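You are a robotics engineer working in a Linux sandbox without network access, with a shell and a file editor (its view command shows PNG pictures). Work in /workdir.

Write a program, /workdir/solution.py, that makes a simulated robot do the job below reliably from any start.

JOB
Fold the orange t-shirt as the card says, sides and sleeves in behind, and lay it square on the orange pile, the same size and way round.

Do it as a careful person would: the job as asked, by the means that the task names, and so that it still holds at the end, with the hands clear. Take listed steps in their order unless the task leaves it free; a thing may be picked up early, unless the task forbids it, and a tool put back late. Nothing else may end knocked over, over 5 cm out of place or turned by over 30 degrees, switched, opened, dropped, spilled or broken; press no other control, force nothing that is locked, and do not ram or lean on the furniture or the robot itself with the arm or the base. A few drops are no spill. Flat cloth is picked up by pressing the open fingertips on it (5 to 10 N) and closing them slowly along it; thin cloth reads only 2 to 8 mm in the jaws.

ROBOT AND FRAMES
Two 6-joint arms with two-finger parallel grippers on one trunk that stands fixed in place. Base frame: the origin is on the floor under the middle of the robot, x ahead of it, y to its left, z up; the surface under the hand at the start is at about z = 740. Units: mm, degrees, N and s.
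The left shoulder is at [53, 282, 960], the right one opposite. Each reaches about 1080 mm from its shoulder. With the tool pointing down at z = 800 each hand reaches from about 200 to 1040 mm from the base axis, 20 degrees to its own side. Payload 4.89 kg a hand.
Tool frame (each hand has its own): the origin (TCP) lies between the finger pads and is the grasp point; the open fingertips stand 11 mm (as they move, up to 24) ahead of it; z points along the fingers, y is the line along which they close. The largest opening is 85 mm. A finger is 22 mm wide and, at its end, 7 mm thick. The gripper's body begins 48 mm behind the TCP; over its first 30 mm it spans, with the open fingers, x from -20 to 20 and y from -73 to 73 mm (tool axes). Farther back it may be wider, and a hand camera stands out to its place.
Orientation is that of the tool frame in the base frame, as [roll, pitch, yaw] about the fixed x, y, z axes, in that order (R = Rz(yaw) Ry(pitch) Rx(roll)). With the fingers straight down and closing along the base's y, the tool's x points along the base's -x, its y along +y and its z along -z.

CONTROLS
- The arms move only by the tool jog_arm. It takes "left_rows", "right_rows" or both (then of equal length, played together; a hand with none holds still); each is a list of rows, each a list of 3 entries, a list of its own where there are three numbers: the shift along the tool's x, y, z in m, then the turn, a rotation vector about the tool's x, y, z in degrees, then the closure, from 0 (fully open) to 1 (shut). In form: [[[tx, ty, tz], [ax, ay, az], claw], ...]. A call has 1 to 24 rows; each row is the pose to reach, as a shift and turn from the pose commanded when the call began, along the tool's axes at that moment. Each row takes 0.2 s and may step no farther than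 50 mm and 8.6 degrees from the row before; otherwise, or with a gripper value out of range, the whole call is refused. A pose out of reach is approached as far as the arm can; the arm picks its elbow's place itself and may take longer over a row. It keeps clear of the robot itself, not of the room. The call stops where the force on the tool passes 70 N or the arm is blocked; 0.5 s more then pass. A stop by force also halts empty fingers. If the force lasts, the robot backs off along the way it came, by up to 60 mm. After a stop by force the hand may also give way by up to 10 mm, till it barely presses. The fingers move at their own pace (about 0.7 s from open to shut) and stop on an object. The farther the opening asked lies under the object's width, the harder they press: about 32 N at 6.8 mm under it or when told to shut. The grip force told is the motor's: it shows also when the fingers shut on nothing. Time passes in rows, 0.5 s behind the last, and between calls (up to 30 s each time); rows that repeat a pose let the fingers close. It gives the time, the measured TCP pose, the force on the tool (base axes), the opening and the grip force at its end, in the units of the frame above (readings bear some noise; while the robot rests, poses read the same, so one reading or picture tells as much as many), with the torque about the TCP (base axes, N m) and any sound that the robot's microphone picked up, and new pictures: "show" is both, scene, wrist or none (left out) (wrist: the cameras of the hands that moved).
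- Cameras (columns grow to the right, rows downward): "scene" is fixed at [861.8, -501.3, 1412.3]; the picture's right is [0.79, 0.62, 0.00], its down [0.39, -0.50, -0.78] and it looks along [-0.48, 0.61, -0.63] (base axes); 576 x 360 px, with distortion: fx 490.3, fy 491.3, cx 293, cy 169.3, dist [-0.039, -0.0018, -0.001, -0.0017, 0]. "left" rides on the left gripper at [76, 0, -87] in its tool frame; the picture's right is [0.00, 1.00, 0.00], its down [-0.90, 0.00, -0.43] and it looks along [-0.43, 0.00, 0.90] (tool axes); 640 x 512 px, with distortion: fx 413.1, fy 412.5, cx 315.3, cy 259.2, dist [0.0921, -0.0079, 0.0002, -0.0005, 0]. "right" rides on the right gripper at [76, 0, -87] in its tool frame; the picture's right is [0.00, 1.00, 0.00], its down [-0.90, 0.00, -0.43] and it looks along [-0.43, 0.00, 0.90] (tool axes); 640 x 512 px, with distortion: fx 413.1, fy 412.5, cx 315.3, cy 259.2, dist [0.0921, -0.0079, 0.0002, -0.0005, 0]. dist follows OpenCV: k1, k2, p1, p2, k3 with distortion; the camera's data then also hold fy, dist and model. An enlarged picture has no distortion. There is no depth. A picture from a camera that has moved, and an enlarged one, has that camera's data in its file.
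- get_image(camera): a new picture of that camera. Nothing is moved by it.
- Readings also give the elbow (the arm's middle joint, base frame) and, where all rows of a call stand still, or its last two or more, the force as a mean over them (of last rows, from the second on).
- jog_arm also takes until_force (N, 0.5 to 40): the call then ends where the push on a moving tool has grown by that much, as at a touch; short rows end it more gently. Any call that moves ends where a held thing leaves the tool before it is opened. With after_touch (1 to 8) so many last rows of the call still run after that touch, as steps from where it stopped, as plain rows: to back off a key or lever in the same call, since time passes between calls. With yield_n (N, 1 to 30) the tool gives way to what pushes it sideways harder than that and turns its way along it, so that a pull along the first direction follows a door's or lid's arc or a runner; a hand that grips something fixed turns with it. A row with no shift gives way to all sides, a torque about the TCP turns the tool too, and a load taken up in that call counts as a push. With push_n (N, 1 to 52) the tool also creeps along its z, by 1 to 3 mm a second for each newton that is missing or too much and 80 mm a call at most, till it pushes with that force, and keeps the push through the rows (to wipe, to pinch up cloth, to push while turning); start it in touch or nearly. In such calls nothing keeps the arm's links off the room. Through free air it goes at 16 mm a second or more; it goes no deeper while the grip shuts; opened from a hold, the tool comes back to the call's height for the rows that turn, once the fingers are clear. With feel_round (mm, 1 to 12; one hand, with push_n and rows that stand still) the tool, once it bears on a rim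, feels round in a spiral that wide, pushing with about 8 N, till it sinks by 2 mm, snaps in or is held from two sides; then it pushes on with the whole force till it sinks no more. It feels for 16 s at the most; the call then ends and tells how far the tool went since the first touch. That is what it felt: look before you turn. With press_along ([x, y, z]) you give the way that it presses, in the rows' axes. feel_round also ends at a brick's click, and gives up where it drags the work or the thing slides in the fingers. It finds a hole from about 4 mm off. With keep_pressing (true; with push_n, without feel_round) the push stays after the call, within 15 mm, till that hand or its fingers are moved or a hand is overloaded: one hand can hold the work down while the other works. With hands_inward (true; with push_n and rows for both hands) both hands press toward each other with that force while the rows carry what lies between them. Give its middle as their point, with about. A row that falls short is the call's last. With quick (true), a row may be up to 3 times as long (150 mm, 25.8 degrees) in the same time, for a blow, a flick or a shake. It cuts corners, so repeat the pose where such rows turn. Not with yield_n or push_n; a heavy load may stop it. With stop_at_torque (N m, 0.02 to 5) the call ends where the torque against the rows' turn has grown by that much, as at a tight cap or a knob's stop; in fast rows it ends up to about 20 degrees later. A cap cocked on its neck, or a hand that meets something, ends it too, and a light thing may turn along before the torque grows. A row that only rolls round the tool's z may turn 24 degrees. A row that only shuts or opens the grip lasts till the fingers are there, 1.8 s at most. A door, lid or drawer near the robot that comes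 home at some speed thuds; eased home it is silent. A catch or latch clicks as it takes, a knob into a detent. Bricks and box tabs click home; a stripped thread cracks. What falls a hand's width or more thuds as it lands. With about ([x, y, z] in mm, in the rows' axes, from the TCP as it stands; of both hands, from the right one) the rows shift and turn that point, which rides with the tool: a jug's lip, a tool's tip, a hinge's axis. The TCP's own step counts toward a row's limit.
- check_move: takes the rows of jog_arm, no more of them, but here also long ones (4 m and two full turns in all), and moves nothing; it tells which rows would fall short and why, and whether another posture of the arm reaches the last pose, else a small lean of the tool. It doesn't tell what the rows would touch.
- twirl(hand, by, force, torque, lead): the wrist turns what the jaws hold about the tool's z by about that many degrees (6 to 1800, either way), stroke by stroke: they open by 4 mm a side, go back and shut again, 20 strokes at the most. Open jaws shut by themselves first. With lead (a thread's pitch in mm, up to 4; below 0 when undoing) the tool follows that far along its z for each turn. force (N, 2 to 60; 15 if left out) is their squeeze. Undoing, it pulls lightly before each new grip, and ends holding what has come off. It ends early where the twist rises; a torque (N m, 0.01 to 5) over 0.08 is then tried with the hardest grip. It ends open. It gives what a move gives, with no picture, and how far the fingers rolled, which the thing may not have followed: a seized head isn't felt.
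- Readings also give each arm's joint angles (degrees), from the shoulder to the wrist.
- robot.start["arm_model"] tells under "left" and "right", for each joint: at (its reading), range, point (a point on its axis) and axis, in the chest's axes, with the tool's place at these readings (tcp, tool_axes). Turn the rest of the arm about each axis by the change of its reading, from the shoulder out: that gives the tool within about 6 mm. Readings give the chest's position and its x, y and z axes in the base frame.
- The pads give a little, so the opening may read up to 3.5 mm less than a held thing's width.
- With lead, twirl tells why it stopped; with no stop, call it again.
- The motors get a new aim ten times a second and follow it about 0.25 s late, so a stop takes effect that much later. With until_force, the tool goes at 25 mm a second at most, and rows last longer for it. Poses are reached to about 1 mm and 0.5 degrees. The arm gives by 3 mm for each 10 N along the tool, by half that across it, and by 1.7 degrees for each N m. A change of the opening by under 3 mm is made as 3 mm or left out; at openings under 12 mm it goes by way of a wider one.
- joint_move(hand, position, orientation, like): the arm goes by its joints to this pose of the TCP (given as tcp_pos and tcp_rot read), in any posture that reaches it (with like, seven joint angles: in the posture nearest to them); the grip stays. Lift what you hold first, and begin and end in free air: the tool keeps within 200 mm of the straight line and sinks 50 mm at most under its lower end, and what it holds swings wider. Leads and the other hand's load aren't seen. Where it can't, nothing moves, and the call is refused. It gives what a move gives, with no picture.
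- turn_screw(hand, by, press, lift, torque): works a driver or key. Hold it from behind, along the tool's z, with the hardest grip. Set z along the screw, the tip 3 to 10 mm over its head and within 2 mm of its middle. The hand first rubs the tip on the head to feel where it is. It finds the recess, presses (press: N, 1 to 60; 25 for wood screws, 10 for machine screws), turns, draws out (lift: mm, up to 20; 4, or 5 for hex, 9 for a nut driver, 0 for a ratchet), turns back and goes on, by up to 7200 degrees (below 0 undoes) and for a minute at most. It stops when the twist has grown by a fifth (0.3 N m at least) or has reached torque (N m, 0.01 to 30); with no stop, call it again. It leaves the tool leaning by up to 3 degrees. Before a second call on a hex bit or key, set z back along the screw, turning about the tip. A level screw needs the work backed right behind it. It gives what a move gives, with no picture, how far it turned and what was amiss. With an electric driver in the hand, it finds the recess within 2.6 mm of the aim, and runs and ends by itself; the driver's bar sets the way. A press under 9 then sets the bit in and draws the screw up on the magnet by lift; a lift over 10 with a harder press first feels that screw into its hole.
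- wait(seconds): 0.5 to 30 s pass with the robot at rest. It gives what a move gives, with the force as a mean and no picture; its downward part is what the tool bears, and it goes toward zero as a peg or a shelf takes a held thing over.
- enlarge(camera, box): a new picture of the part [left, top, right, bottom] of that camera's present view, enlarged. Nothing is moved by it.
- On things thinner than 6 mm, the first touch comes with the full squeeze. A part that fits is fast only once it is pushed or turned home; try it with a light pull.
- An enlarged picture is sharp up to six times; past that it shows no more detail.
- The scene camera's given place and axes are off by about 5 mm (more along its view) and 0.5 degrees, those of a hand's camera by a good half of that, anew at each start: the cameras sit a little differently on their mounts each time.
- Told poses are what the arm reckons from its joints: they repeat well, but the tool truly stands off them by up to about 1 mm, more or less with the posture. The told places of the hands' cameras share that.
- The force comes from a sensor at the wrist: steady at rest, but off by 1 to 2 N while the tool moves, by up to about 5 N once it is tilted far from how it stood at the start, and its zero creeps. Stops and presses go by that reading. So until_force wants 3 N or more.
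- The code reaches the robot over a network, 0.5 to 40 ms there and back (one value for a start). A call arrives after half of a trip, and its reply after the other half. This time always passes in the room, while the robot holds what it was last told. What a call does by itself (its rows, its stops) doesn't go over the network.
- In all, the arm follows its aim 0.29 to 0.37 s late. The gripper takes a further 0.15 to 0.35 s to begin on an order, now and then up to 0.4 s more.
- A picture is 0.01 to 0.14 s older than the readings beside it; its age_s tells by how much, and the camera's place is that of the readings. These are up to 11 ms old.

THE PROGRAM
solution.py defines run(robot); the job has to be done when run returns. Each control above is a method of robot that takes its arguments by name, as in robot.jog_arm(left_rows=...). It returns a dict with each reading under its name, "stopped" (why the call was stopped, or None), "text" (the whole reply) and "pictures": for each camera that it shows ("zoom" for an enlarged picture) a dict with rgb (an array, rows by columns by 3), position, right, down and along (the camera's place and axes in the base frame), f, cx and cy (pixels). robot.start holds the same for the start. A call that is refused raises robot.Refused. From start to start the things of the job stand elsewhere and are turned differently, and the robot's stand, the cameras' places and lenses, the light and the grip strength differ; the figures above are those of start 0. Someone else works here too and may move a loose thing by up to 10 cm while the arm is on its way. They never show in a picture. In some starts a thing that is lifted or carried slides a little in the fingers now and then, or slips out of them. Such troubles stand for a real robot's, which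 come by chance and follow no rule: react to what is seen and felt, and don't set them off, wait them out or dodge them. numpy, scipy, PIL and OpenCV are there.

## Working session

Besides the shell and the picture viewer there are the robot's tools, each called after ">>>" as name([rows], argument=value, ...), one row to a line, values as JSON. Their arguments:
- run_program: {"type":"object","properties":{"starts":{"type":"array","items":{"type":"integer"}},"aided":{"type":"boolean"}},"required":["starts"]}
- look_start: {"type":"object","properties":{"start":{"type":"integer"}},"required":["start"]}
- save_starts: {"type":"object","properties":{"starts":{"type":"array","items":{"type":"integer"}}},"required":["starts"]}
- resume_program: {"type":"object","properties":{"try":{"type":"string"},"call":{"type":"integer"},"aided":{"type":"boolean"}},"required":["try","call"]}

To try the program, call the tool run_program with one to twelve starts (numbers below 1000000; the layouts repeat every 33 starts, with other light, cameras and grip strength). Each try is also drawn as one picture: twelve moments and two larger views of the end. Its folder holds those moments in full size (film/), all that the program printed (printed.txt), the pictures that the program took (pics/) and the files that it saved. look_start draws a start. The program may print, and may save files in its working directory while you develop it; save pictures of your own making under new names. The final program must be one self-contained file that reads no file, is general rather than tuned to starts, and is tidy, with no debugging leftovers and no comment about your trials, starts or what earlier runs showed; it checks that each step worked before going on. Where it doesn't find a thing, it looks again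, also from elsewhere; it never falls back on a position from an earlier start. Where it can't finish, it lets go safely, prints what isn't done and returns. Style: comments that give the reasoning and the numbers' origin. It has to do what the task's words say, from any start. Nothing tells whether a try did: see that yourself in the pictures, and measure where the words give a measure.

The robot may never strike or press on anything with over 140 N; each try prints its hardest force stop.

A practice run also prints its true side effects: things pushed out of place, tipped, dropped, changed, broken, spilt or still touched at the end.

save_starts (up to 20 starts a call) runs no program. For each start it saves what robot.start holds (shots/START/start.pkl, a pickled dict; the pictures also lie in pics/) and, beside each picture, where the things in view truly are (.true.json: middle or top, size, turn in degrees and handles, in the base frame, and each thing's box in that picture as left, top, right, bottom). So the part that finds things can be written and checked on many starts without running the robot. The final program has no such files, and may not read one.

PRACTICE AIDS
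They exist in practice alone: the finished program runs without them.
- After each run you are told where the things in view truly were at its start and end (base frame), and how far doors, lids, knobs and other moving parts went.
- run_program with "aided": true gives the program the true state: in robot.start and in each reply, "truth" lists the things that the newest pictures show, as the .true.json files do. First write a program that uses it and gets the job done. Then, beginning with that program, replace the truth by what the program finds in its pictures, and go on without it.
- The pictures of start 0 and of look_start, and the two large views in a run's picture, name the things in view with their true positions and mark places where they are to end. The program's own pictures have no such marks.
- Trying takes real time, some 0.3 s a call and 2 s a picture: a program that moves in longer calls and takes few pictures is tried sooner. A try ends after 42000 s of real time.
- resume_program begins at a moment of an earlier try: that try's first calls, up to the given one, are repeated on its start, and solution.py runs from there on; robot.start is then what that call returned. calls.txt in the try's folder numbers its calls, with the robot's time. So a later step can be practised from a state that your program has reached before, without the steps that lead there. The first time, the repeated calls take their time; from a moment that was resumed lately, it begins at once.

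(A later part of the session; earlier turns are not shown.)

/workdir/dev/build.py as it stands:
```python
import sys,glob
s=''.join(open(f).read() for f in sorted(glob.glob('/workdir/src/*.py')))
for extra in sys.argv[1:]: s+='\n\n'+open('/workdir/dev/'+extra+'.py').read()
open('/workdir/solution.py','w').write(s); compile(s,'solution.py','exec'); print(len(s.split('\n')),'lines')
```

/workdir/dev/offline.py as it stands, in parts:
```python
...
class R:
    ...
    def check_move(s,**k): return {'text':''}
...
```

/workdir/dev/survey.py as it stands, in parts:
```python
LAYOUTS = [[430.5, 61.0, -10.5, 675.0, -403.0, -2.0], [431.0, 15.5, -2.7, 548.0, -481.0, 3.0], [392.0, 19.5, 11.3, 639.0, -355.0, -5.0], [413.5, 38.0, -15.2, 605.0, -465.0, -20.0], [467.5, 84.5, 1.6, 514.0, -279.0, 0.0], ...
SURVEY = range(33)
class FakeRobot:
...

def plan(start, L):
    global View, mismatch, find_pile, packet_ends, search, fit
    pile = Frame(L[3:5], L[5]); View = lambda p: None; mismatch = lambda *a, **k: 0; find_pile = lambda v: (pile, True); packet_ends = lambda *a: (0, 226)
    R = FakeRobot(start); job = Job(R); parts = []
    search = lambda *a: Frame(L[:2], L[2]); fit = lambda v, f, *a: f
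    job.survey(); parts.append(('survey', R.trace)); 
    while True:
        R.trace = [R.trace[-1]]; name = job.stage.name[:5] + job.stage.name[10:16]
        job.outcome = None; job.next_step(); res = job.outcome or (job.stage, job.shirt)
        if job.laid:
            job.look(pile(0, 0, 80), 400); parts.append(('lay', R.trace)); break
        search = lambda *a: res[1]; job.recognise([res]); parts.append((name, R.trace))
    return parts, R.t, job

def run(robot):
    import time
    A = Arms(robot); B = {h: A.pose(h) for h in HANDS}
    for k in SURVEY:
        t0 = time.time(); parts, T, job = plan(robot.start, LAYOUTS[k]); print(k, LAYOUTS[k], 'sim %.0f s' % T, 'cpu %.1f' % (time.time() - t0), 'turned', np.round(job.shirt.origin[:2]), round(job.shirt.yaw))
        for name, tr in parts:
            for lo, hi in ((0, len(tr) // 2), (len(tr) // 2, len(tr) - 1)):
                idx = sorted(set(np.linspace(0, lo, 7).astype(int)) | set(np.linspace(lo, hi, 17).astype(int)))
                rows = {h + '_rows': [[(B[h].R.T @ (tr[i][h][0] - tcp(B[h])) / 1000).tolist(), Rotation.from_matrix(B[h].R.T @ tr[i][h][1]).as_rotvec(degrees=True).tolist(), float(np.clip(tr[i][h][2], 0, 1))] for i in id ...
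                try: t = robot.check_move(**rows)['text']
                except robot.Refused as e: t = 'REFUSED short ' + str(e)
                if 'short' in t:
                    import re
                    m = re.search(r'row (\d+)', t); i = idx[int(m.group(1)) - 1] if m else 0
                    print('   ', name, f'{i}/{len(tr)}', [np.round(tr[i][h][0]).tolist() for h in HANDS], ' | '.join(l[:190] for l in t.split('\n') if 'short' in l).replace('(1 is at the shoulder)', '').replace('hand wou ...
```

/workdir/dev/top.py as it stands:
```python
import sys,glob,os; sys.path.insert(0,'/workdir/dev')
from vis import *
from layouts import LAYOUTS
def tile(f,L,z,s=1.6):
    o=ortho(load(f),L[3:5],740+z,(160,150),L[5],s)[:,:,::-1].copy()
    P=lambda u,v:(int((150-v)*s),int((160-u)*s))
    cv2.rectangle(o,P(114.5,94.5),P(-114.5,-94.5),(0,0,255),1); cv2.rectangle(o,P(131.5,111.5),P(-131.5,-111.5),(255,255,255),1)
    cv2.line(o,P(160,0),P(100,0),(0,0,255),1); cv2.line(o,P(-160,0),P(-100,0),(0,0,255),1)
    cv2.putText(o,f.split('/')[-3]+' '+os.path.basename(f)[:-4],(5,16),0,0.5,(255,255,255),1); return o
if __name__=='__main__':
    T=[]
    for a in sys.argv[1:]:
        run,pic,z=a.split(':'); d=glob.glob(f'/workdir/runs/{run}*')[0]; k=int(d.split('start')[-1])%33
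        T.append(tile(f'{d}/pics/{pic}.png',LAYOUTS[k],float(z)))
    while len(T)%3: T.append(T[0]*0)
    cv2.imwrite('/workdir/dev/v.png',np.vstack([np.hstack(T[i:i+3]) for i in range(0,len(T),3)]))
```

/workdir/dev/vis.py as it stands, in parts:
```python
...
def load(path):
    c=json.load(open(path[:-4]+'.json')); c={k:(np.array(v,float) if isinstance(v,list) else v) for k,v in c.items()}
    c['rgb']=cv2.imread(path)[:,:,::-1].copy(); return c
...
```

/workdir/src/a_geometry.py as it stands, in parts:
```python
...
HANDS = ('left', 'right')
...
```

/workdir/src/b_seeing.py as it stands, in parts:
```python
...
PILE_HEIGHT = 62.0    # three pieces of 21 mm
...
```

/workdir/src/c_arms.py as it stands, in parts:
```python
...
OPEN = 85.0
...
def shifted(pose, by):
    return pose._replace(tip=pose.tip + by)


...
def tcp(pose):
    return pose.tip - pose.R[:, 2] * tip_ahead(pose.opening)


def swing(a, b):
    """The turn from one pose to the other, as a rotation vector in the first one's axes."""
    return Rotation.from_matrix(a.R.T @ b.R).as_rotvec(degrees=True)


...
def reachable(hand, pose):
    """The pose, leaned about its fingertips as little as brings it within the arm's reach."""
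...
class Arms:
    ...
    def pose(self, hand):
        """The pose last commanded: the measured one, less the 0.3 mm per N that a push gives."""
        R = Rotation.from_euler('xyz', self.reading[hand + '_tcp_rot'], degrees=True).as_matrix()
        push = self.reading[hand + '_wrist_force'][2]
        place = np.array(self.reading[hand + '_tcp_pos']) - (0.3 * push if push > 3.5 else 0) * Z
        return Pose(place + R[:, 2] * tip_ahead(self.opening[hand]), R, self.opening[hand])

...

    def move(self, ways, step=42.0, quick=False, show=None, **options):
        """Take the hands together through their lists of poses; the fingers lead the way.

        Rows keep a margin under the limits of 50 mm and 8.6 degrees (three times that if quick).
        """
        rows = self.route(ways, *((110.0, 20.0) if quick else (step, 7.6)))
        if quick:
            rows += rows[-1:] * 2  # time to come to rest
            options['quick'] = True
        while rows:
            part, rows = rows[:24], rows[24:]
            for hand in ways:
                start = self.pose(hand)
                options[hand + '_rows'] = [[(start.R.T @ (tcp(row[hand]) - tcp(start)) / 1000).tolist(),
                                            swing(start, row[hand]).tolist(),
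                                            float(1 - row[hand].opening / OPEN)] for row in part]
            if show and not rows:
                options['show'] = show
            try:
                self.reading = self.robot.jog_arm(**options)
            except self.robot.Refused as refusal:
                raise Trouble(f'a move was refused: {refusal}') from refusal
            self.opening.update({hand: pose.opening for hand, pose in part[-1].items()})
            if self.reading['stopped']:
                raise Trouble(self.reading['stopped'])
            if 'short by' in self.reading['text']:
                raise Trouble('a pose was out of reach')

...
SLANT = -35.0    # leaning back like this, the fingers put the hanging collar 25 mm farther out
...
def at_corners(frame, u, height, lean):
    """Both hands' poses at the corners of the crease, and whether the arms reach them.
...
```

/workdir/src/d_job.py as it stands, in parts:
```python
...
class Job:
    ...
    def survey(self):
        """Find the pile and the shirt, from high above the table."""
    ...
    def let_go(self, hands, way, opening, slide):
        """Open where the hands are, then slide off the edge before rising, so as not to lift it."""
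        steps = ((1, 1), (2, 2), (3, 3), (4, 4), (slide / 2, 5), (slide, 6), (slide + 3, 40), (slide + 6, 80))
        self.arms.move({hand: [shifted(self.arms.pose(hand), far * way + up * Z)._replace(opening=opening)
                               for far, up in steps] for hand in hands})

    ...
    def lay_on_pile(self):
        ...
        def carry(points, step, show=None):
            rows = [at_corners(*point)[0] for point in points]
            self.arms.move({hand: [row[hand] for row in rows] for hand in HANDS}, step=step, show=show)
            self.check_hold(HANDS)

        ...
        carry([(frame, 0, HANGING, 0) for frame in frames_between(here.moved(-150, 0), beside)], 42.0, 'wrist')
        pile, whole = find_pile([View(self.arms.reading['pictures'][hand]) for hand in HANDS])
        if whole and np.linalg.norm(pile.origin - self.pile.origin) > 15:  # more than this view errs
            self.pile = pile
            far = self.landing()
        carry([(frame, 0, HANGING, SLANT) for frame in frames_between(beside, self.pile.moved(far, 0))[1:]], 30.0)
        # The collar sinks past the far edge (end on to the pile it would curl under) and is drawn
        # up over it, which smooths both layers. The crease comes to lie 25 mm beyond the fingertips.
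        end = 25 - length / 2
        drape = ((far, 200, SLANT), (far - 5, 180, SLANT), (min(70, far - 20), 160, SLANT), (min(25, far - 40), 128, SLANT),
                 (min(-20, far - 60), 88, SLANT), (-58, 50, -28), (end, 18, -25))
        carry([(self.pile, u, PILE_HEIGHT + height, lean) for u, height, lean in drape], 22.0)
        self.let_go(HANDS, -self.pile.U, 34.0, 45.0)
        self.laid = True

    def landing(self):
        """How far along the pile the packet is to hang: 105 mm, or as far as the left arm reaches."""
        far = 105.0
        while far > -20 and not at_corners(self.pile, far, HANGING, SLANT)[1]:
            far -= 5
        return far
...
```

>>> run_program(starts=[0], aided=true)

```text
start 0: the program ran to its end; ended at 11 s after 396 calls; force stops 0; side effects: none; picture: runs/032_start0/film.png
truly, at the start (base frame, mm): orange t-shirt middle [658.0, 19.0, 742.0], its own corners (two of the hem, then the upper outer ends) [[400.0, -103.0, 742.0], [461.0, 225.0, 742.0], [817.0, 246.0, 743.0], [725.0, -250.0, 743.0]], the middle of its top edge [857.0, -18.0, 742.0], 100% lying open; folded orange t-shirt middle [675.0, -403.0, 792.0], turned -92.0 degrees; folded orange t-shirt middle [681.0, -399.0, 771.0], turned -91.0 degrees; folded orange t-shirt middle [675.0, -407.0, 750.0], turned -94.0 degrees
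truly, at the end (base frame, mm): orange t-shirt middle [658.0, 19.0, 742.0], its own corners (two of the hem, then the upper outer ends) [[400.0, -103.0, 742.0], [461.0, 225.0, 742.0], [817.0, 246.0, 743.0], [725.0, -250.0, 743.0]], the middle of its top edge [857.0, -18.0, 742.0], 100% lying open; folded orange t-shirt middle [675.0, -403.0, 792.0], turned -92.0 degrees; folded orange t-shirt middle [681.0, -399.0, 771.0], turned -91.0 degrees; folded orange t-shirt middle [675.0, -407.0, 750.0], turned -94.0 degrees
 -16.5, 509.0, -365.0, -7.0] sim 94 s cpu 0.2 turned [722. -17.] 173
15 [356.0, 8.5, 8.5, 557.0, -437.0, 5.0] sim 95 s cpu 0.2 turned [673.  16.] 185
16 [415.5, -23.5, -5.7, 659.0, -474.0, 11.0] sim 93 s cpu 0.2 turned [732.  29.] 190
17 [376.5, -41.5, -1.5, 531.0, -477.0, 20.0] sim 96 s cpu 0.2 turned [705.  28.] 190
    lay 82/103 [[464.0, -422.0, 895.0], [512.0, -558.0, 897.0]] left : row 17, 18 (row 17: the arm would meet the other arm; short by 12.0 mm and 0.0 degrees; no clear posture reaches the last pose from here) | right : row 18, 20 (row 18: the arm would meet the other arm; short by 70.0 mm and 8.0 degrees; another posture of the arm reaches the last pose)
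18 [498.5, 82.5, 2.3, 599.0, -353.0, -5.0] sim 93 s cpu 0.2 turned [822.  22.] 175
19 [424.0, -111.5, 12.7, 547.0, -443.0, -23.0] sim 95 s cpu 0.2 turned [723. -34.] 170
20 [418.0, -68.5, 1.8, 606.0, -448.0, 16.0] sim 92 s cpu 0.2 turned [746.  27.] 190
21 [334.0, 84.0, 11.5, 523.0, -271.0, 17.0] sim 99 s cpu 0.2 turned [670. 135.] 190
22 [415.5, -46.5, -0.9, 653.0, -503.0, 26.0] sim 93 s cpu 0.3 turned [746.  27.] 190
23 [437.0, 127.0, -18.4, 530.0, -362.0, 4.0] sim 98 s cpu 0.2 turned [717.  22.] 184
24 [405.5, 76.5, 12.7, 584.0, -357.0, -8.0] sim 96 s cpu 0.2 turned [700.  62.] 172
25 [521.0, 83.0, 7.6, 711.0, -395.0, 19.0] sim 95 s cpu 0.2 turned [824.  94.] 190
26 [391.0, -35.0, -3.4, 558.0, -450.0, -5.0] sim 95 s cpu 0.2 turned [720. -16.] 175
27 [452.5, -73.5, 0.2, 600.0, -395.0, 10.0] sim 92 s cpu 0.2 turned [786.  26.] 190
28 [427.5, 40.5, 5.7, 676.0, -395.0, 0.0] sim 94 s cpu 0.2 turned [741.  12.] 180
29 [378.5, 135.5, 10.8, 521.0, -348.0, 24.0] sim 96 s cpu 0.2 turned [672. 163.] 190
    lay 92/103 [[361.0, -337.0, 845.0], [419.0, -470.0, 846.0]] left : row 20, 21 (row 20: the arm would meet the other arm; short by 37.0 mm and 0.0 degrees; another posture of the arm reaches the last pose) | right : row 20 (row 20: the arm would meet the other arm; short by 20.0 mm and 0.0 degrees; another posture of the arm reaches the last pose)
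30 [381.0, 74.0, -3.8, 519.0, -397.0, -21.0] sim 93 s cpu 0.2 turned [700. -28.] 170
31 [324.5, 146.0, -7.4, 604.0, -409.0, 27.0] sim 97 s cpu 0.2 turned [670.  87.] 190
    lay 92/103 [[441.0, -408.0, 879.0], [506.0, -537.0, 880.0]] left : row 20 (row 20: the arm would meet the other arm; short by 9.0 mm and 0.0 degrees; no clear posture reaches the last pose from here)
32 [486.0, -104.5, 3.4, 805.0, -470.0, 19.0] sim 94 s cpu 1.7 turned [808.  27.] 190
```

```bash
cd /workdir && grep -B1 -E '^    ' runs/032_start0/printed.txt | grep -v '^--' | cut -c1-260
```

```text
17 [376.5, -41.5, -1.5, 531.0, -477.0, 20.0] sim 96 s cpu 0.2 turned [705.  28.] 190
    lay 82/103 [[464.0, -422.0, 895.0], [512.0, -558.0, 897.0]] left : row 17, 18 (row 17: the arm would meet the other arm; short by 12.0 mm and 0.0 degrees; no clear posture reaches the last pose from here) | right : row 18, 20 (row 18: the arm would meet th
29 [378.5, 135.5, 10.8, 521.0, -348.0, 24.0] sim 96 s cpu 0.2 turned [672. 163.] 190
    lay 92/103 [[361.0, -337.0, 845.0], [419.0, -470.0, 846.0]] left : row 20, 21 (row 20: the arm would meet the other arm; short by 37.0 mm and 0.0 degrees; another posture of the arm reaches the last pose) | right : row 20 (row 20: the arm would meet the ot
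31 [324.5, 146.0, -7.4, 604.0, -409.0, 27.0] sim 97 s cpu 0.2 turned [670.  87.] 190
    lay 92/103 [[441.0, -408.0, 879.0], [506.0, -537.0, 880.0]] left : row 20 (row 20: the arm would meet the other arm; short by 9.0 mm and 0.0 degrees; no clear posture reaches the last pose from here)
```

```bash
cd /workdir && cat dev/clear.py | head -60; python3 -c "
import pickle; s=pickle.load(open('shots/0/start.pkl','rb')); print(s['arm_model']['right'])"
```

```text
import sys,pickle,json; sys.path.insert(0,'/workdir/dev')
exec(open('/workdir/src/a_geometry.py').read()+open('/workdir/src/b_seeing.py').read())
from layouts import LAYOUTS
for k,L in enumerate(LAYOUTS):
    s=pickle.load(open(f'/workdir/shots/{k}/start.pkl','rb'))
    V=[View(s['pictures'][h]) for h in ('left','right','scene')]
    F=Frame(L[:2],L[2]); P=Frame(L[3:5],L[5])
    gaps=[]
    for v in (160,70,-70,-160):
        u,vv,pts=grid(F,(-250,0),(v-5,v+6),1.0,0)
        g=[]
        for w in V:
            t=(w.at(pts)<0).mean(1)>0.5; t=t[::-1]; t[:8]=True
            g.append(int(np.argmin(t)) if not t.all() else 250)
        gaps.append(max(g))
    def dist(p):
        u,v=P.local(p); return np.hypot(max(0,abs(u)-118),max(0,abs(v)-99))
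    m=s['arm_model']['left']
    print(k,L,'table',gaps,'sleeve gap %.0f cuff %.0f hem %.0f axis %.0f'%(dist(F(336,-261)),min(dist(F(*p)) for p in np.linspace((248,-205),(338,-261),9)),dist(F(16,-166)),min(dist(F(u,0)) for u in range(0,450,20))), s['chest position'])
print(json.dumps(m)[:1500])
print(open('/workdir/shots/0/pics/'+sorted(__import__('os').listdir('/workdir/shots/0/pics'))[-1]).read()[:2500])
{'at': [-5.0, 2.83, 0.0, 109.27, 112.05, 89.99, -5.09], 'range': [[-170.0, 170.0], [-95.0, 112.0], [0.0, 0.0], [2.0, 164.0], [-66.0, 273.0], [-170.0, 170.0], [-175.0, 175.0]], 'point': [[60.0, -420.0, 0.0], [72.0, -282.5, 0.0], [72.0, -282.5, 0.0], [81.5, -414.9, 424.5], [443.3, -446.5, 277.0], [454.4, -320.0, 277.0], [553.9, -328.7, 177.0]], 'axis': [[0.0, 0.0, 1.0], [0.0872, 0.9962, 0.0], [0.0, 0.0, 0.0], [0.0872, 0.9962, 0.0], [-0.0872, -0.9962, 0.0], [-0.9962, 0.0872, 0.0007], [-0.0007, 0.0002, -1.0]], 'slides': [False, False, False, False, False, False, False], 'tcp': [553.8, -328.7, 34.9], 'tool_axes': [[-1.0, -0.0015, 0.0007], [-0.0015, 1.0, 0.0002], [-0.0007, 0.0002, -1.0]]}
```

```bash
cd /workdir && python3 - <<'EOF'
def sub(f, a, b):
    s = open(f).read(); assert s.count(a) == 1, (f, a, s.count(a)); open(f, 'w').write(s.replace(a, b))
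C, D = 'src/c_arms.py', 'src/d_job.py'
sub(C, '''            for hand in ways:
                start = self.pose(hand)
                options[hand + '_rows'] = [[(start.R.T @ (tcp(row[hand]) - tcp(start)) / 1000).tolist(),
                                            swing(start, row[hand]).tolist(),
                                            float(1 - row[hand].opening / OPEN)] for row in part]
            if show''', '''            options.update(self.as_told(part))
            if show''')
sub(C, '''    def move(self, ways, step''', '''    def as_told(self, rows):
        """Rows of {hand: pose} in the form that the robot takes: from the present pose, in its axes."""
        starts = {hand: self.pose(hand) for hand in rows[0]}
        return {hand + '_rows': [[(start.R.T @ (tcp(row[hand]) - tcp(start)) / 1000).tolist(),
                                  swing(start, row[hand]).tolist(),
                                  float(1 - row[hand].opening / OPEN)] for row in rows]
                for hand, start in starts.items()}

    def can_follow(self, rows):
        rows = [{hand: reachable(hand, pose) for hand, pose in row.items()} for row in rows]
        return 'short by' not in self.robot.check_move(**self.as_told(rows))['text']

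    def move(self, ways, step''')
s = open(D).read()
a, b = s.index("        end = 25 - length / 2\n"), s.index("        self.laid = True")
s = s[:a] + '''        end = 25 - length / 2
        for ease in (0, 10, 20, 30):  # by a near pile, the left wrist would lean into the right arm
            drape = [(self.pile, u, PILE_HEIGHT + height, lean) for u, height, lean in (
                (far, 200, SLANT), (far - 5, 180, SLANT), (min(70, far - 20), 160, SLANT), (min(25, far - 40), 128, SLANT + ease / 2),
                (min(-20, far - 60), 88, SLANT + ease), (-58, 50, ease - 28), (end, 18, ease - 25))]
            rows = [at_corners(*point)[0] for point in drape]
            rows += [{hand: shifted(pose, up * Z - 46 * self.pile.U)._replace(opening=34) for hand, pose in rows[-1].items()} for up in (6, 80)]
            if self.arms.can_follow(rows):
                break
        carry(drape, 22.0)
        self.let_go(HANDS, -self.pile.U, 34.0, 40.0)
''' + s[b:]
open(D, 'w').write(s)
sub('dev/survey.py', '''def plan(start, L):''', '''def _cm(s, **kw):
    real, B = REAL; tr = s.trace; pre = [tr[i] for i in np.linspace(0, len(tr) - 1, 12).astype(int)]; rows = {}
    for h in HANDS:
        p, R = s.cmd[h]
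        poses = [q[h] for q in pre] + [(p + R @ np.array(t) * 1000, R @ Rotation.from_rotvec(a, degrees=True).as_matrix(), c) for t, a, c in kw[h + '_rows']]
        rows[h + '_rows'] = [[(B[h].R.T @ (p - tcp(B[h])) / 1000).tolist(), Rotation.from_matrix(B[h].R.T @ R).as_rotvec(degrees=True).tolist(), float(np.clip(c, 0, 1))] for p, R, c in poses]
    r = real.check_move(**rows)
    if 'short' in r['text']: print('    eased')
    return r
FakeRobot.check_move = _cm
REAL = []
def plan(start, L):''')
sub('dev/survey.py', "    for k in SURVEY:", "    REAL[:] = robot, B\n    for k in SURVEY:")
EOF
python3 dev/build.py survey
```

```text
849 lines
```

>>> run_program(starts=[0], aided=true)

```text
start 0: the program ran to its end; ended at 12 s after 433 calls; force stops 0; side effects: none; picture: runs/033_start0/film.png
truly, at the start (base frame, mm): orange t-shirt middle [658.0, 19.0, 742.0], its own corners (two of the hem, then the upper outer ends) [[400.0, -103.0, 742.0], [461.0, 225.0, 742.0], [817.0, 246.0, 743.0], [725.0, -250.0, 743.0]], the middle of its top edge [857.0, -18.0, 742.0], 100% lying open; folded orange t-shirt middle [675.0, -403.0, 792.0], turned -92.0 degrees; folded orange t-shirt middle [681.0, -399.0, 771.0], turned -91.0 degrees; folded orange t-shirt middle [675.0, -407.0, 750.0], turned -94.0 degrees
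truly, at the end (base frame, mm): orange t-shirt middle [658.0, 19.0, 742.0], its own corners (two of the hem, then the upper outer ends) [[400.0, -103.0, 742.0], [461.0, 225.0, 742.0], [817.0, 246.0, 743.0], [725.0, -250.0, 743.0]], the middle of its top edge [857.0, -18.0, 742.0], 100% lying open; folded orange t-shirt middle [675.0, -403.0, 792.0], turned -92.0 degrees; folded orange t-shirt middle [681.0, -399.0, 771.0], turned -91.0 degrees; folded orange t-shirt middle [675.0, -407.0, 750.0], turned -94.0 degrees
.4, 703.0, -498.0, 27.0] sim 94 s cpu 1.2 turned [711.  27.] 190
7 [400.0, 43.5, -19.0, 613.0, -468.0, 24.0] sim 95 s cpu 0.6 turned [680.  32.] 190
    lay 92/103 [[458.0, -455.0, 845.0], [516.0, -588.0, 846.0]] left : row 20 (row 20: the arm would meet the other arm; short by 6.0 mm and 0.0 degrees; no clear posture reaches the last pose from here)
8 [382.5, -22.0, 18.1, 611.0, -407.0, -28.0] sim 102 s cpu 1.0 turned [676.  -6.] 170
9 [491.0, -74.5, -1.6, 595.0, -422.0, 9.0] sim 92 s cpu 0.6 turned [822.  24.] 189
10 [339.0, 110.5, -16.4, 494.0, -372.0, -10.0] sim 94 s cpu 0.6 turned [678. -25.] 170
11 [398.5, 93.0, 7.1, 624.0, -365.0, -13.0] sim 101 s cpu 0.6 turned [708.  43.] 170
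12 [412.0, -5.5, 9.7, 581.0, -365.0, 0.0] sim 94 s cpu 0.6 turned [715.  -2.] 180
13 [321.5, 64.5, 2.2, 646.0, -420.0, 2.0] sim 93 s cpu 0.6 turned [674.  37.] 182
14 [433.0, 98.0, -16.5, 509.0, -365.0, -7.0] sim 94 s cpu 0.6 turned [722. -17.] 173
15 [356.0, 8.5, 8.5, 557.0, -437.0, 5.0] sim 95 s cpu 0.6 turned [673.  16.] 185
16 [415.5, -23.5, -5.7, 659.0, -474.0, 11.0] sim 93 s cpu 0.7 turned [732.  29.] 190
    eased
    eased
17 [376.5, -41.5, -1.5, 531.0, -477.0, 20.0] sim 96 s cpu 1.3 turned [705.  28.] 190
18 [498.5, 82.5, 2.3, 599.0, -353.0, -5.0] sim 93 s cpu 0.6 turned [822.  22.] 175
19 [424.0, -111.5, 12.7, 547.0, -443.0, -23.0] sim 95 s cpu 0.7 turned [723. -34.] 170
20 [418.0, -68.5, 1.8, 606.0, -448.0, 16.0] sim 92 s cpu 0.6 turned [746.  27.] 190
21 [334.0, 84.0, 11.5, 523.0, -271.0, 17.0] sim 99 s cpu 0.6 turned [670. 135.] 190
22 [415.5, -46.5, -0.9, 653.0, -503.0, 26.0] sim 93 s cpu 0.8 turned [746.  27.] 190
23 [437.0, 127.0, -18.4, 530.0, -362.0, 4.0] sim 98 s cpu 0.6 turned [717.  22.] 184
24 [405.5, 76.5, 12.7, 584.0, -357.0, -8.0] sim 96 s cpu 0.6 turned [700.  62.] 172
25 [521.0, 83.0, 7.6, 711.0, -395.0, 19.0] sim 95 s cpu 0.7 turned [824.  94.] 190
26 [391.0, -35.0, -3.4, 558.0, -450.0, -5.0] sim 95 s cpu 0.6 turned [720. -16.] 175
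27 [452.5, -73.5, 0.2, 600.0, -395.0, 10.0] sim 92 s cpu 0.6 turned [786.  26.] 190
28 [427.5, 40.5, 5.7, 676.0, -395.0, 0.0] sim 94 s cpu 0.6 turned [741.  12.] 180
    eased
29 [378.5, 135.5, 10.8, 521.0, -348.0, 24.0] sim 96 s cpu 1.0 turned [672. 163.] 190
30 [381.0, 74.0, -3.8, 519.0, -397.0, -21.0] sim 93 s cpu 0.6 turned [700. -28.] 170
    eased
31 [324.5, 146.0, -7.4, 604.0, -409.0, 27.0] sim 97 s cpu 0.9 turned [670.  87.] 190
32 [486.0, -104.5, 3.4, 805.0, -470.0, 19.0] sim 94 s cpu 3.6 turned [808.  27.] 190
```

```bash
cd /workdir && grep -A1 -E '^    ' runs/033_start0/printed.txt | grep -v '^--' | cut -c1-260; python3 dev/build.py log
```

```text
    lay 92/103 [[458.0, -455.0, 845.0], [516.0, -588.0, 846.0]] left : row 20 (row 20: the arm would meet the other arm; short by 6.0 mm and 0.0 degrees; no clear posture reaches the last pose from here)
8 [382.5, -22.0, 18.1, 611.0, -407.0, -28.0] sim 102 s cpu 1.0 turned [676.  -6.] 170
    eased
    eased
17 [376.5, -41.5, -1.5, 531.0, -477.0, 20.0] sim 96 s cpu 1.3 turned [705.  28.] 190
    eased
29 [378.5, 135.5, 10.8, 521.0, -348.0, 24.0] sim 96 s cpu 1.0 turned [672. 163.] 190
    eased
31 [324.5, 146.0, -7.4, 604.0, -409.0, 27.0] sim 97 s cpu 0.9 turned [670.  87.] 190
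859 lines
```

```bash
cd /workdir && sed -i 's/up \* Z - 46 \* self.pile.U/up * Z - 60 * self.pile.U/' src/d_job.py && python3 dev/build.py log
```

```text
859 lines
```

>>> run_program(starts=[2,17], aided=true)

```text
start 2: the program ran to its end; ended at 110 s after 38 calls; force stops 0; side effects: none; picture: runs/034_start2/film.png
truly, at the start (base frame, mm): orange t-shirt middle [619.0, 65.0, 742.0], its own corners (two of the hem, then the upper outer ends) [[425.0, -144.0, 742.0], [359.0, 183.0, 742.0], [682.0, 335.0, 743.0], [781.0, -160.0, 743.0]], the middle of its top edge [818.0, 105.0, 742.0], 100% lying open; folded orange t-shirt middle [639.0, -355.0, 792.0], turned -95.0 degrees; folded orange t-shirt middle [645.0, -353.0, 771.0], turned -93.0 degrees; folded orange t-shirt middle [639.0, -361.0, 750.0], turned -96.0 degrees
truly, at the end (base frame, mm): orange t-shirt middle [628.0, -355.0, 815.0], its own corners (two of the hem, then the upper outer ends) [[717.0, -335.0, 812.0], [707.0, -401.0, 814.0], [677.0, -305.0, 822.0], [679.0, -410.0, 816.0]], the middle of its top edge [744.0, -369.0, 804.0], 27% lying open; folded orange t-shirt middle [639.0, -355.0, 792.0], turned -95.0 degrees; folded orange t-shirt middle [645.0, -353.0, 771.0], turned -93.0 degrees; folded orange t-shirt middle [639.0, -361.0, 750.0], turned -96.0 degrees
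 -2.0, 6.0]
   holds t 32.4 call 11 l: w 1.9 g 31.4 F [-0.5, 0.0, 1.7] r: w 1.9 g 32.2 F [0.6, 0.7, 0.2]
      mismatch 0.00 refit 
      mismatch 0.45 refit 
SEEN shirt with both sides folded [387.8  26.1] 10.5 t 37.0 call 13 edges  [3,2,1,2,2] [1,1,2,2,2] [-2,-2,-2,-2,-2]
      seen truth own [[12, 2, 13], [10, 17, 18], [344, -54, 14], [357, 65, 14]] neck [432, -2, 2] corners [[425, -90, 10], [425, 89, 8], [3, 79, 3], [2, -75, 3]] top 25.0
      mismatch 0.00 refit [ 4.  -1.  -0.7]
   pinched t 45.5 call 16 l: w 5.9 g 4.6 F [-1.1, -0.7, 6.0] r: w 6.3 g 3.5 F [-1.6, 1.3, 6.1]
   holds t 50.5 call 17 l: w 3.7 g 31.8 F [-0.5, -0.5, 0.5] r: w 3.7 g 31.4 F [-0.7, 0.4, 0.6]
      mismatch 0.00 refit 
      mismatch 0.64 refit 
SEEN folded packet [609.8  61. ] 12.7 t 55.1 call 19 edges  [2,1,2,2,0] [2,0,1,3,4] [-2,-2,-2,-2,-3]
      seen truth own [[197, 0, 6], [199, 35, 6], [125, -55, 10], [142, 63, 9]] neck [212, -2, 2] corners [[204, -91, 8], [206, 88, 6], [5, 80, 26], [6, -84, 9]] top 38.0
   packet [612.   61.5] 12.7 length 215.7
      packet truth own [[195, 0, 6], [197, 35, 6], [123, -55, 10], [139, 63, 9]] neck [210, -2, 2] corners [[202, -91, 8], [203, 88, 6], [3, 80, 26], [4, -84, 9]] top 38.0
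      mismatch 0.00 refit [-1.2  2.9  0.1]
   pinched t 64.4 call 22 l: w 6.7 g 21.4 F [-1.5, -1.4, 6.7] r: w 85.1 g 0.0 F [-0.4, -0.7, 0.0]
   holds t 73.8 call 24 l: w 4.4 g 32.0 F [0.4, 2.0, 1.6] r: w 85.1 g 0.1 F [-0.6, -0.6, -0.3]
      mismatch 0.00 refit 
SEEN folded packet [698.8  12.7] 176.1 t 78.9 call 26 edges  [1,2,1,1,-1] [1,1,0,0,1] [-2,0,4,4,2]
      seen truth own [[197, 2, 6], [200, 28, 5], [127, -56, 10], [144, 63, 9]] neck [214, -3, 2] corners [[6, -81, 11], [207, -90, 12], [205, 88, 4], [4, 78, 22]] top 37.0
   packet [700.8  12.6] 176.1 length 227.0
      packet truth own [[199, 2, 6], [202, 28, 5], [129, -56, 10], [146, 63, 9]] neck [216, -3, 2] corners [[8, -81, 11], [209, -90, 12], [207, 88, 4], [6, 78, 22]] top 37.0
      mismatch 0.01 refit [-0.1  1.3  1.2]
   pinched t 87.7 call 29 l: w 6.3 g 23.0 F [3.3, -0.3, 9.6] r: w 7.0 g 18.2 F [2.5, -0.9, 9.1]
      print True [ 643.3 -351.6   -3.6] err [4.  3.8 1.4]
      print False [ 642.6 -325.     0. ] err [ 0.9 30.2  5. ]
   holds t 100.8 call 34 l: w 5.9 g 21.9 F [0.7, -2.3, 3.3] r: w 6.7 g 17.1 F [2.8, 1.8, 0.1]
      END truth own [[76, 27, 72], [72, -40, 74], [33, 53, 82], [45, -51, 76]] neck [106, -5, 64] corners [[97, 94, 65], [-104, 77, 85], [-111, -83, 87], [97, -96, 69]] top 94.0

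start 17: the program ran to its end; ended at 147 s after 57 calls; force stops 0; side effects: none; picture: runs/034_start17/film.png
truly, at the start (base frame, mm): orange t-shirt middle [608.0, -47.0, 742.0], its own corners (two of the hem, then the upper outer ends) [[372.0, -208.0, 742.0], [381.0, 125.0, 742.0], [730.0, 202.0, 743.0], [716.0, -303.0, 743.0]], the middle of its top edge [811.0, -53.0, 742.0], 100% lying open; folded orange t-shirt middle [531.0, -477.0, 792.0], turned -70.0 degrees; folded orange t-shirt middle [535.0, -473.0, 771.0], turned -69.0 degrees; folded orange t-shirt middle [532.0, -479.0, 750.0], turned -71.0 degrees
truly, at the end (base frame, mm): orange t-shirt middle [509.0, -476.0, 815.0], its own corners (two of the hem, then the upper outer ends) [[593.0, -432.0, 809.0], [603.0, -473.0, 807.0], [531.0, -398.0, 820.0], [570.0, -516.0, 814.0]], the middle of its top edge [617.0, -432.0, 804.0], 27% lying open; folded orange t-shirt middle [531.0, -477.0, 792.0], turned -70.0 degrees; folded orange t-shirt middle [535.0, -473.0, 771.0], turned -69.0 degrees; folded orange t-shirt middle [532.0, -479.0, 750.0], turned -71.0 degrees
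56.6] -0.5 length 217.7
      packet truth own [[201, -1, 4], [199, 6, 7], [132, -68, 9], [134, 69, 10]] neck [211, 4, 2] corners [[210, 85, 3], [2, 78, 26], [3, -75, 16], [201, -87, 8]] top 38.0
      mismatch 0.03 refit [ 6.6  5.2 -0.6]
   pinched t 101.7 call 38 l: w 7.1 g 15.0 F [-1.0, -0.6, 6.8] r: w 85.3 g 0.1 F [1.1, -0.4, 0.2]
   holds t 111.2 call 40 l: w 5.2 g 22.1 F [-0.7, 1.2, 0.7] r: w 85.3 g 0.0 F [0.8, -0.8, 0.5]
      mismatch 0.00 refit 
SEEN folded packet [710.2  24.8] 191.4 t 115.9 call 42 edges  [0,-1,-2,-3,-2] [-2,0,-1,-1,-1] [1,0,1,2,1]
      seen truth own [[202, -3, 3], [200, -1, 6], [137, -76, 9], [137, 62, 10]] neck [214, -1, 2] corners [[5, 68, 23], [4, -79, 12], [207, -91, 10], [209, 80, 3]] top 37.0
   packet [711.2  25. ] 191.4 length 228.0
      packet truth own [[203, -3, 3], [201, -1, 6], [138, -76, 9], [138, 62, 10]] neck [215, -1, 2] corners [[6, 68, 23], [5, -79, 12], [208, -91, 10], [210, 80, 3]] top 37.0
      mismatch 0.04 refit [ 5.9 -3.9 -0.5]
   pinched t 124.8 call 45 l: w 8.4 g 21.6 F [4.0, -0.3, 9.1] r: w 7.1 g 12.1 F [2.2, -0.5, 8.4]
      print True [ 523.2 -473.7   21.3] err [-6.2  5.7  1.3]
      print False [ 525.5 -477.     0. ] err [ -5.2   1.9 -20. ]
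   !! left hand would fall short: row 5, 6, 7 (row 5: the arm would meet the other arm; short by 6.0 mm and 0.0 degrees; no clear posture reaches the last pose from here; it does with the tool turned by [-2.0, 14.0, -6.0] degrees about the base axes)
   !! right hand would fall short: row 6, 8, 9 (row 6: the arm would meet the other arm; short by 18.0 mm and 2.0 degrees; another posture of the arm reaches the last pose)
   !! left hand would fall short: row 8 (row 8: the arm would meet the other arm; short by 60.0 mm and 0.0 degrees; no clear posture reaches the last pose from here; it does with the tool turned by [-3.0, 13.0, -6.0] degrees about the base axes)
   !! right hand would fall short: row 8 (row 8: the arm would meet the other arm; short by 44.0 mm and 0.0 degrees; another posture of the arm reaches the last pose)
   !! left hand would fall short: row 8, 9 (row 8: the arm would meet the other arm; short by 19.0 mm and 0.0 degrees; another posture of the arm reaches the last pose)
   holds t 138.2 call 53 l: w 7.1 g 18.8 F [3.2, -0.8, 3.2] r: w 6.9 g 10.3 F [1.2, 0.9, 1.4]
      END truth own [[74, 21, 69], [69, -21, 67], [27, 74, 80], [23, -50, 74]] neck [96, 13, 64] corners [[94, -79, 72], [87, 104, 71], [-121, 82, 82], [-120, -67, 82]] top 93.0
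```

```bash
cd /workdir; cat runs/034_start*/printed.txt | cut -c1-220
```

```text
      print False None 
      print True [ 528.8 -473.    20.9] err [-0.7  4.5  0.9]
      mismatch 0.00 refit 
SEEN open shirt [377.1 -46.6] -1.4 t 1.5 call 1 edges  [-2,-2,-2,-2,-2] [-1,-1,-1,0,0] [1,1,2,1,1] [0,0,0,2,1] [0,0,0,-1,-1] [-2,-2,-2,-2,-2] [0,0,0,1,1]
      seen truth own [[-1, -161, 2], [0, 172, 2], [347, 257, 3], [345, -248, 3]] neck [434, 4, 2] corners [[347, 257, 3], [0, 172, 2], [-1, -161, 2], [345, -248, 3]] top 8.0
      mismatch 0.00 refit [-0.8  3.  -1. ]
   pinched t 13.7 call 5 l: w 2.4 g 21.3 F [0.5, 2.1, 5.5] r: w 2.8 g 19.7 F [-0.8, 2.6, 6.5]
   holds t 17.6 call 6 l: w 2.4 g 21.7 F [-1.7, 0.4, -0.3] r: w 2.8 g 19.9 F [2.1, -0.3, 0.7]
      mismatch 0.01 refit 
      mismatch 0.37 refit 
SEEN shirt with one side folded [374.3 -45.5] -1.0 t 21.9 call 8 edges  [-6,-4,-4,-2,1] [0,1,1,1,0] [0,0,0,0,0] [-2,-3,-3,-4,-4] [0,0,-1,-1,0]
      seen truth own [[0, -160, 2], [12, -7, 17], [355, -71, 11], [345, -249, 2]] neck [434, 3, 2] corners [[345, -249, 2], [431, 85, 5], [0, 70, 9], [0, -160, 2]] top 20.0
      mismatch 0.00 refit [-0.   2.1  0.3]
Trouble with the shirt with one side folded: the left hand holds no cloth
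      mismatch 0.02 refit 
SEEN shirt with one side folded [371.7 -54.6] 0.0 t 35.1 call 13 edges  [-3,-3,-3,-3,0] [-2,0,2,-3,-7] [-9,-5,-4,-3,-2] [-3,-2,-2,-2,-2] [-1,0,0,0,-1]
      seen truth own [[0, -161, 2], [10, -6, 17], [354, -73, 11], [347, -235, 2]] neck [434, 2, 2] corners [[347, -235, 2], [431, 83, 6], [1, 73, 9], [0, -161, 2]] top 19.0
      mismatch 0.06 refit [-0.6  3.3  1.6]
Trouble with the shirt with one side folded: the right hand holds no cloth
      mismatch 0.01 refit 
SEEN shirt with one side folded [371.5 -55.6] 0.3 t 47.8 call 18 edges  [-4,-4,-4,-4,-1] [-2,0,2,-1,-6] [-8,-3,-2,-2,-1] [-2,-2,-2,-3,-4] [-2,0,0,0,0]
      seen truth own [[2, -163, 2], [10, -7, 17], [354, -72, 11], [347, -238, 1]] neck [435, 1, 2] corners [[347, -238, 1], [432, 83, 6], [1, 72, 9], [2, -163, 2]] top 19.0
      mismatch 0.03 refit [-0.4  3.   1. ]
Trouble with the shirt with one side folded: the right hand holds no cloth
      mismatch 0.00 refit 
SEEN shirt with one side folded [371.3 -56.8] 0.4 t 60.5 call 23 edges  [-4,-3,-3,-3,0] [-1,0,0,0,-2] [-1,-1,-1,0,0] [-1,-2,-2,-3,-4] [-1,-1,-1,0,-1]
      seen truth own [[2, -157, 4], [11, -8, 17], [354, -72, 11], [345, -249, 2]] neck [434, 1, 2] corners [[345, -249, 2], [431, 83, 6], [0, 72, 9], [2, -157, 4]] top 20.0
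      mismatch 0.00 refit [0.1 2.  0.6]
   pinched t 67.9 call 26 l: w 2.0 g 19.1 F [0.2, -1.9, 5.0] r: w 2.4 g 22.4 F [0.7, -2.3, 5.2]
   holds t 71.7 call 27 l: w 2.0 g 18.6 F [1.1, -0.9, 2.2] r: w 2.4 g 22.8 F [-1.0, -0.8, 0.2]
      mismatch 0.00 refit 
      mismatch 0.73 refit 
SEEN shirt with both sides folded [371.  -54.5] -0.4 t 75.9 call 29 edges  [4,0,-2,-1,0] [-2,-1,0,1,0] [0,-2,-3,-4,-6]
      seen truth own [[10, 7, 20], [11, 10, 12], [355, -68, 12], [354, 68, 14]] neck [433, 5, 2] corners [[426, -83, 10], [430, 87, 4], [6, 84, 4], [0, -67, 10]] top 21.0
      mismatch 0.00 refit [-0.6 -3.9 -3.1]
   pinched t 83.8 call 32 l: w 7.6 g 5.1 F [-1.7, 0.0, 6.4] r: w 3.2 g 22.6 F [-2.5, -0.9, 6.9]
   holds t 88.6 call 33 l: w 3.2 g 23.0 F [-1.7, -0.1, 0.5] r: w 3.2 g 22.9 F [-0.1, 0.1, 0.1]
      mismatch 0.01 refit 
      mismatch 0.41 refit 
SEEN folded packet [594.  -56.6] -0.5 t 92.9 call 35 edges  [2,1,-1,-2,-2] [-1,-1,-1,0,1] [-2,-2,-1,-2,-4]
      seen truth own [[203, -1, 4], [201, 6, 7], [134, -68, 9], [136, 69, 10]] neck [213, 4, 2] corners [[212, 85, 3], [4, 78, 26], [5, -75, 16], [203, -87, 8]] top 38.0
   packet [596.  -56.6] -0.5 length 217.7
      packet truth own [[201, -1, 4], [199, 6, 7], [132, -68, 9], [134, 69, 10]] neck [211, 4, 2] corners [[210, 85, 3], [2, 78, 26], [3, -75, 16], [201, -87, 8]] top 38.0
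      mismatch 0.03 refit [ 6.6  5.2 -0.6]
   pinched t 101.7 call 38 l: w 7.1 g 15.0 F [-1.0, -0.6, 6.8] r: w 85.3 g 0.1 F [1.1, -0.4, 0.2]
   holds t 111.2 call 40 l: w 5.2 g 22.1 F [-0.7, 1.2, 0.7] r: w 85.3 g 0.0 F [0.8, -0.8, 0.5]
      mismatch 0.00 refit 
SEEN folded packet [710.2  24.8] 191.4 t 115.9 call 42 edges  [0,-1,-2,-3,-2] [-2,0,-1,-1,-1] [1,0,1,2,1]
      seen truth own [[202, -3, 3], [200, -1, 6], [137, -76, 9], [137, 62, 10]] neck [214, -1, 2] corners [[5, 68, 23], [4, -79, 12], [207, -91, 10], [209, 80, 3]] top 37.0
   packet [711.2  25. ] 191.4 length 228.0
      packet truth own [[203, -3, 3], [201, -1, 6], [138, -76, 9], [138, 62, 10]] neck [215, -1, 2] corners [[6, 68, 23], [5, -79, 12], [208, -91, 10], [210, 80, 3]] top 37.0
      mismatch 0.04 refit [ 5.9 -3.9 -0.5]
   pinched t 124.8 call 45 l: w 8.4 g 21.6 F [4.0, -0.3, 9.1] r: w 7.1 g 12.1 F [2.2, -0.5, 8.4]
      print True [ 523.2 -473.7   21.3] err [-6.2  5.7  1.3]
      print False [ 525.5 -477.     0. ] err [ -5.2   1.9 -20. ]
   !! left hand would fall short: row 5, 6, 7 (row 5: the arm would meet the other arm; short by 6.0 mm and 0.0 degrees; no clear posture reaches the last pose from here; it does with the tool turned by [-2.0, 14.0, -6.0
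   !! right hand would fall short: row 6, 8, 9 (row 6: the arm would meet the other arm; short by 18.0 mm and 2.0 degrees; another posture of the arm reaches the last pose)
   !! left hand would fall short: row 8 (row 8: the arm would meet the other arm; short by 60.0 mm and 0.0 degrees; no clear posture reaches the last pose from here; it does with the tool turned by [-3.0, 13.0, -6.0] deg
   !! right hand would fall short: row 8 (row 8: the arm would meet the other arm; short by 44.0 mm and 0.0 degrees; another posture of the arm reaches the last pose)
   !! left hand would fall short: row 8, 9 (row 8: the arm would meet the other arm; short by 19.0 mm and 0.0 degrees; another posture of the arm reaches the last pose)
   holds t 138.2 call 53 l: w 7.1 g 18.8 F [3.2, -0.8, 3.2] r: w 6.9 g 10.3 F [1.2, 0.9, 1.4]
      END truth own [[74, 21, 69], [69, -21, 67], [27, 74, 80], [23, -50, 74]] neck [96, 13, 64] corners [[94, -79, 72], [87, 104, 71], [-121, 82, 82], [-120, -67, 82]] top 93.0
      print False [ 641.  -310.1    0. ] err [-1.9 44.9  5. ]
      print True [ 635.2 -357.6   -4.5] err [-3.5 -2.9  0.5]
      mismatch 0.00 refit 
SEEN open shirt [393.8  23.1] 11.0 t 1.9 call 1 edges  [1,1,1,2,2] [2,3,3,3,4] [4,5,6,None,2] [1,3,2,2,2] [1,2,1,1,1] [1,1,2,2,2] [1,2,0,-1,0]
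      seen truth own [[-1, -170, 2], [-4, 164, 2], [342, 251, 3], [345, -253, 3]] neck [432, 0, 2] corners [[345, -253, 3], [342, 251, 3], [-4, 164, 2], [-1, -170, 2]] top 8.0
      mismatch 0.00 refit [ 1.3 -1.   1.6]
   pinched t 11.2 call 4 l: w 1.5 g 32.4 F [-0.2, 1.5, 7.1] r: w 1.5 g 31.2 F [-1.0, 2.4, 6.3]
   holds t 15.1 call 5 l: w 1.5 g 32.1 F [0.2, 0.4, 0.3] r: w 1.5 g 30.3 F [-0.2, -0.3, 0.8]
      mismatch 0.00 refit 
      mismatch 0.37 refit 
SEEN shirt with one side folded [390.1  24.8] 10.8 t 19.3 call 7 edges  [2,1,0,0,-2] [1,2,3,3,3] [0,0,0,0,0] [0,0,0,1,1] [0,0,0,0,1]
      seen truth own [[0, -168, 2], [9, 0, 16], [353, -61, 11], [349, -252, 2]] neck [433, 2, 2] corners [[349, -252, 2], [428, 84, 4], [-1, 71, 13], [0, -168, 2]] top 25.0
      mismatch 0.00 refit [ 2.  -0.9 -0.9]
   pinched t 28.5 call 10 l: w 1.9 g 31.4 F [0.4, -0.7, 7.1] r: w 1.9 g 32.0 F [0.8, -2.0, 6.0]
   holds t 32.4 call 11 l: w 1.9 g 31.4 F [-0.5, 0.0, 1.7] r: w 1.9 g 32.2 F [0.6, 0.7, 0.2]
      mismatch 0.00 refit 
      mismatch 0.45 refit 
SEEN shirt with both sides folded [387.8  26.1] 10.5 t 37.0 call 13 edges  [3,2,1,2,2] [1,1,2,2,2] [-2,-2,-2,-2,-2]
      seen truth own [[12, 2, 13], [10, 17, 18], [344, -54, 14], [357, 65, 14]] neck [432, -2, 2] corners [[425, -90, 10], [425, 89, 8], [3, 79, 3], [2, -75, 3]] top 25.0
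      mismatch 0.00 refit [ 4.  -1.  -0.7]
   pinched t 45.5 call 16 l: w 5.9 g 4.6 F [-1.1, -0.7, 6.0] r: w 6.3 g 3.5 F [-1.6, 1.3, 6.1]
   holds t 50.5 call 17 l: w 3.7 g 31.8 F [-0.5, -0.5, 0.5] r: w 3.7 g 31.4 F [-0.7, 0.4, 0.6]
      mismatch 0.00 refit 
      mismatch 0.64 refit 
SEEN folded packet [609.8  61. ] 12.7 t 55.1 call 19 edges  [2,1,2,2,0] [2,0,1,3,4] [-2,-2,-2,-2,-3]
      seen truth own [[197, 0, 6], [199, 35, 6], [125, -55, 10], [142, 63, 9]] neck [212, -2, 2] corners [[204, -91, 8], [206, 88, 6], [5, 80, 26], [6, -84, 9]] top 38.0
   packet [612.   61.5] 12.7 length 215.7
      packet truth own [[195, 0, 6], [197, 35, 6], [123, -55, 10], [139, 63, 9]] neck [210, -2, 2] corners [[202, -91, 8], [203, 88, 6], [3, 80, 26], [4, -84, 9]] top 38.0
      mismatch 0.00 refit [-1.2  2.9  0.1]
   pinched t 64.4 call 22 l: w 6.7 g 21.4 F [-1.5, -1.4, 6.7] r: w 85.1 g 0.0 F [-0.4, -0.7, 0.0]
   holds t 73.8 call 24 l: w 4.4 g 32.0 F [0.4, 2.0, 1.6] r: w 85.1 g 0.1 F [-0.6, -0.6, -0.3]
      mismatch 0.00 refit 
SEEN folded packet [698.8  12.7] 176.1 t 78.9 call 26 edges  [1,2,1,1,-1] [1,1,0,0,1] [-2,0,4,4,2]
      seen truth own [[197, 2, 6], [200, 28, 5], [127, -56, 10], [144, 63, 9]] neck [214, -3, 2] corners [[6, -81, 11], [207, -90, 12], [205, 88, 4], [4, 78, 22]] top 37.0
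   packet [700.8  12.6] 176.1 length 227.0
      packet truth own [[199, 2, 6], [202, 28, 5], [129, -56, 10], [146, 63, 9]] neck [216, -3, 2] corners [[8, -81, 11], [209, -90, 12], [207, 88, 4], [6, 78, 22]] top 37.0
      mismatch 0.01 refit [-0.1  1.3  1.2]
   pinched t 87.7 call 29 l: w 6.3 g 23.0 F [3.3, -0.3, 9.6] r: w 7.0 g 18.2 F [2.5, -0.9, 9.1]
      print True [ 643.3 -351.6   -3.6] err [4.  3.8 1.4]
      print False [ 642.6 -325.     0. ] err [ 0.9 30.2  5. ]
   holds t 100.8 call 34 l: w 5.9 g 21.9 F [0.7, -2.3, 3.3] r: w 6.7 g 17.1 F [2.8, 1.8, 0.1]
      END truth own [[76, 27, 72], [72, -40, 74], [33, 53, 82], [45, -51, 76]] neck [106, -5, 64] corners [[97, 94, 65], [-104, 77, 85], [-111, -83, 87], [97, -96, 69]] top 94.0
```

```bash
cd /workdir && cat > dev/end.py <<'EOF'
import sys,glob,os; sys.path.insert(0,'/workdir/dev')
from top import *
T=[]
for a in sys.argv[1:]:
  for d in sorted(glob.glob(f'/workdir/runs/{a}*'),key=os.path.getmtime):
    k=int(d.split('start')[-1])%33
    r=sorted(glob.glob(d+'/pics/*_right.png'))[-1]; l=sorted(glob.glob(d+'/pics/*_left.png'))[-1]
    t=tile(r,LAYOUTS[k],80,1.3); s=cv2.imread(l)[::-1,::-1][50:250,140:500]; s=cv2.resize(s,(t.shape[1],int(200*t.shape[1]/360)))
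    T.append(np.vstack([t,s]))
n=min(4,len(T))
while len(T)%n: T.append(T[0]*0)
cv2.imwrite('/workdir/dev/v.png',np.vstack([np.hstack(T[i:i+n]) for i in range(0,len(T),n)]))
EOF
python3 dev/end.py 034; cp dev/v.png dev/a.png; python3 dev/vis.py 034_start17 left,right 6
```

```text
/workdir/runs/034_start17 37
```

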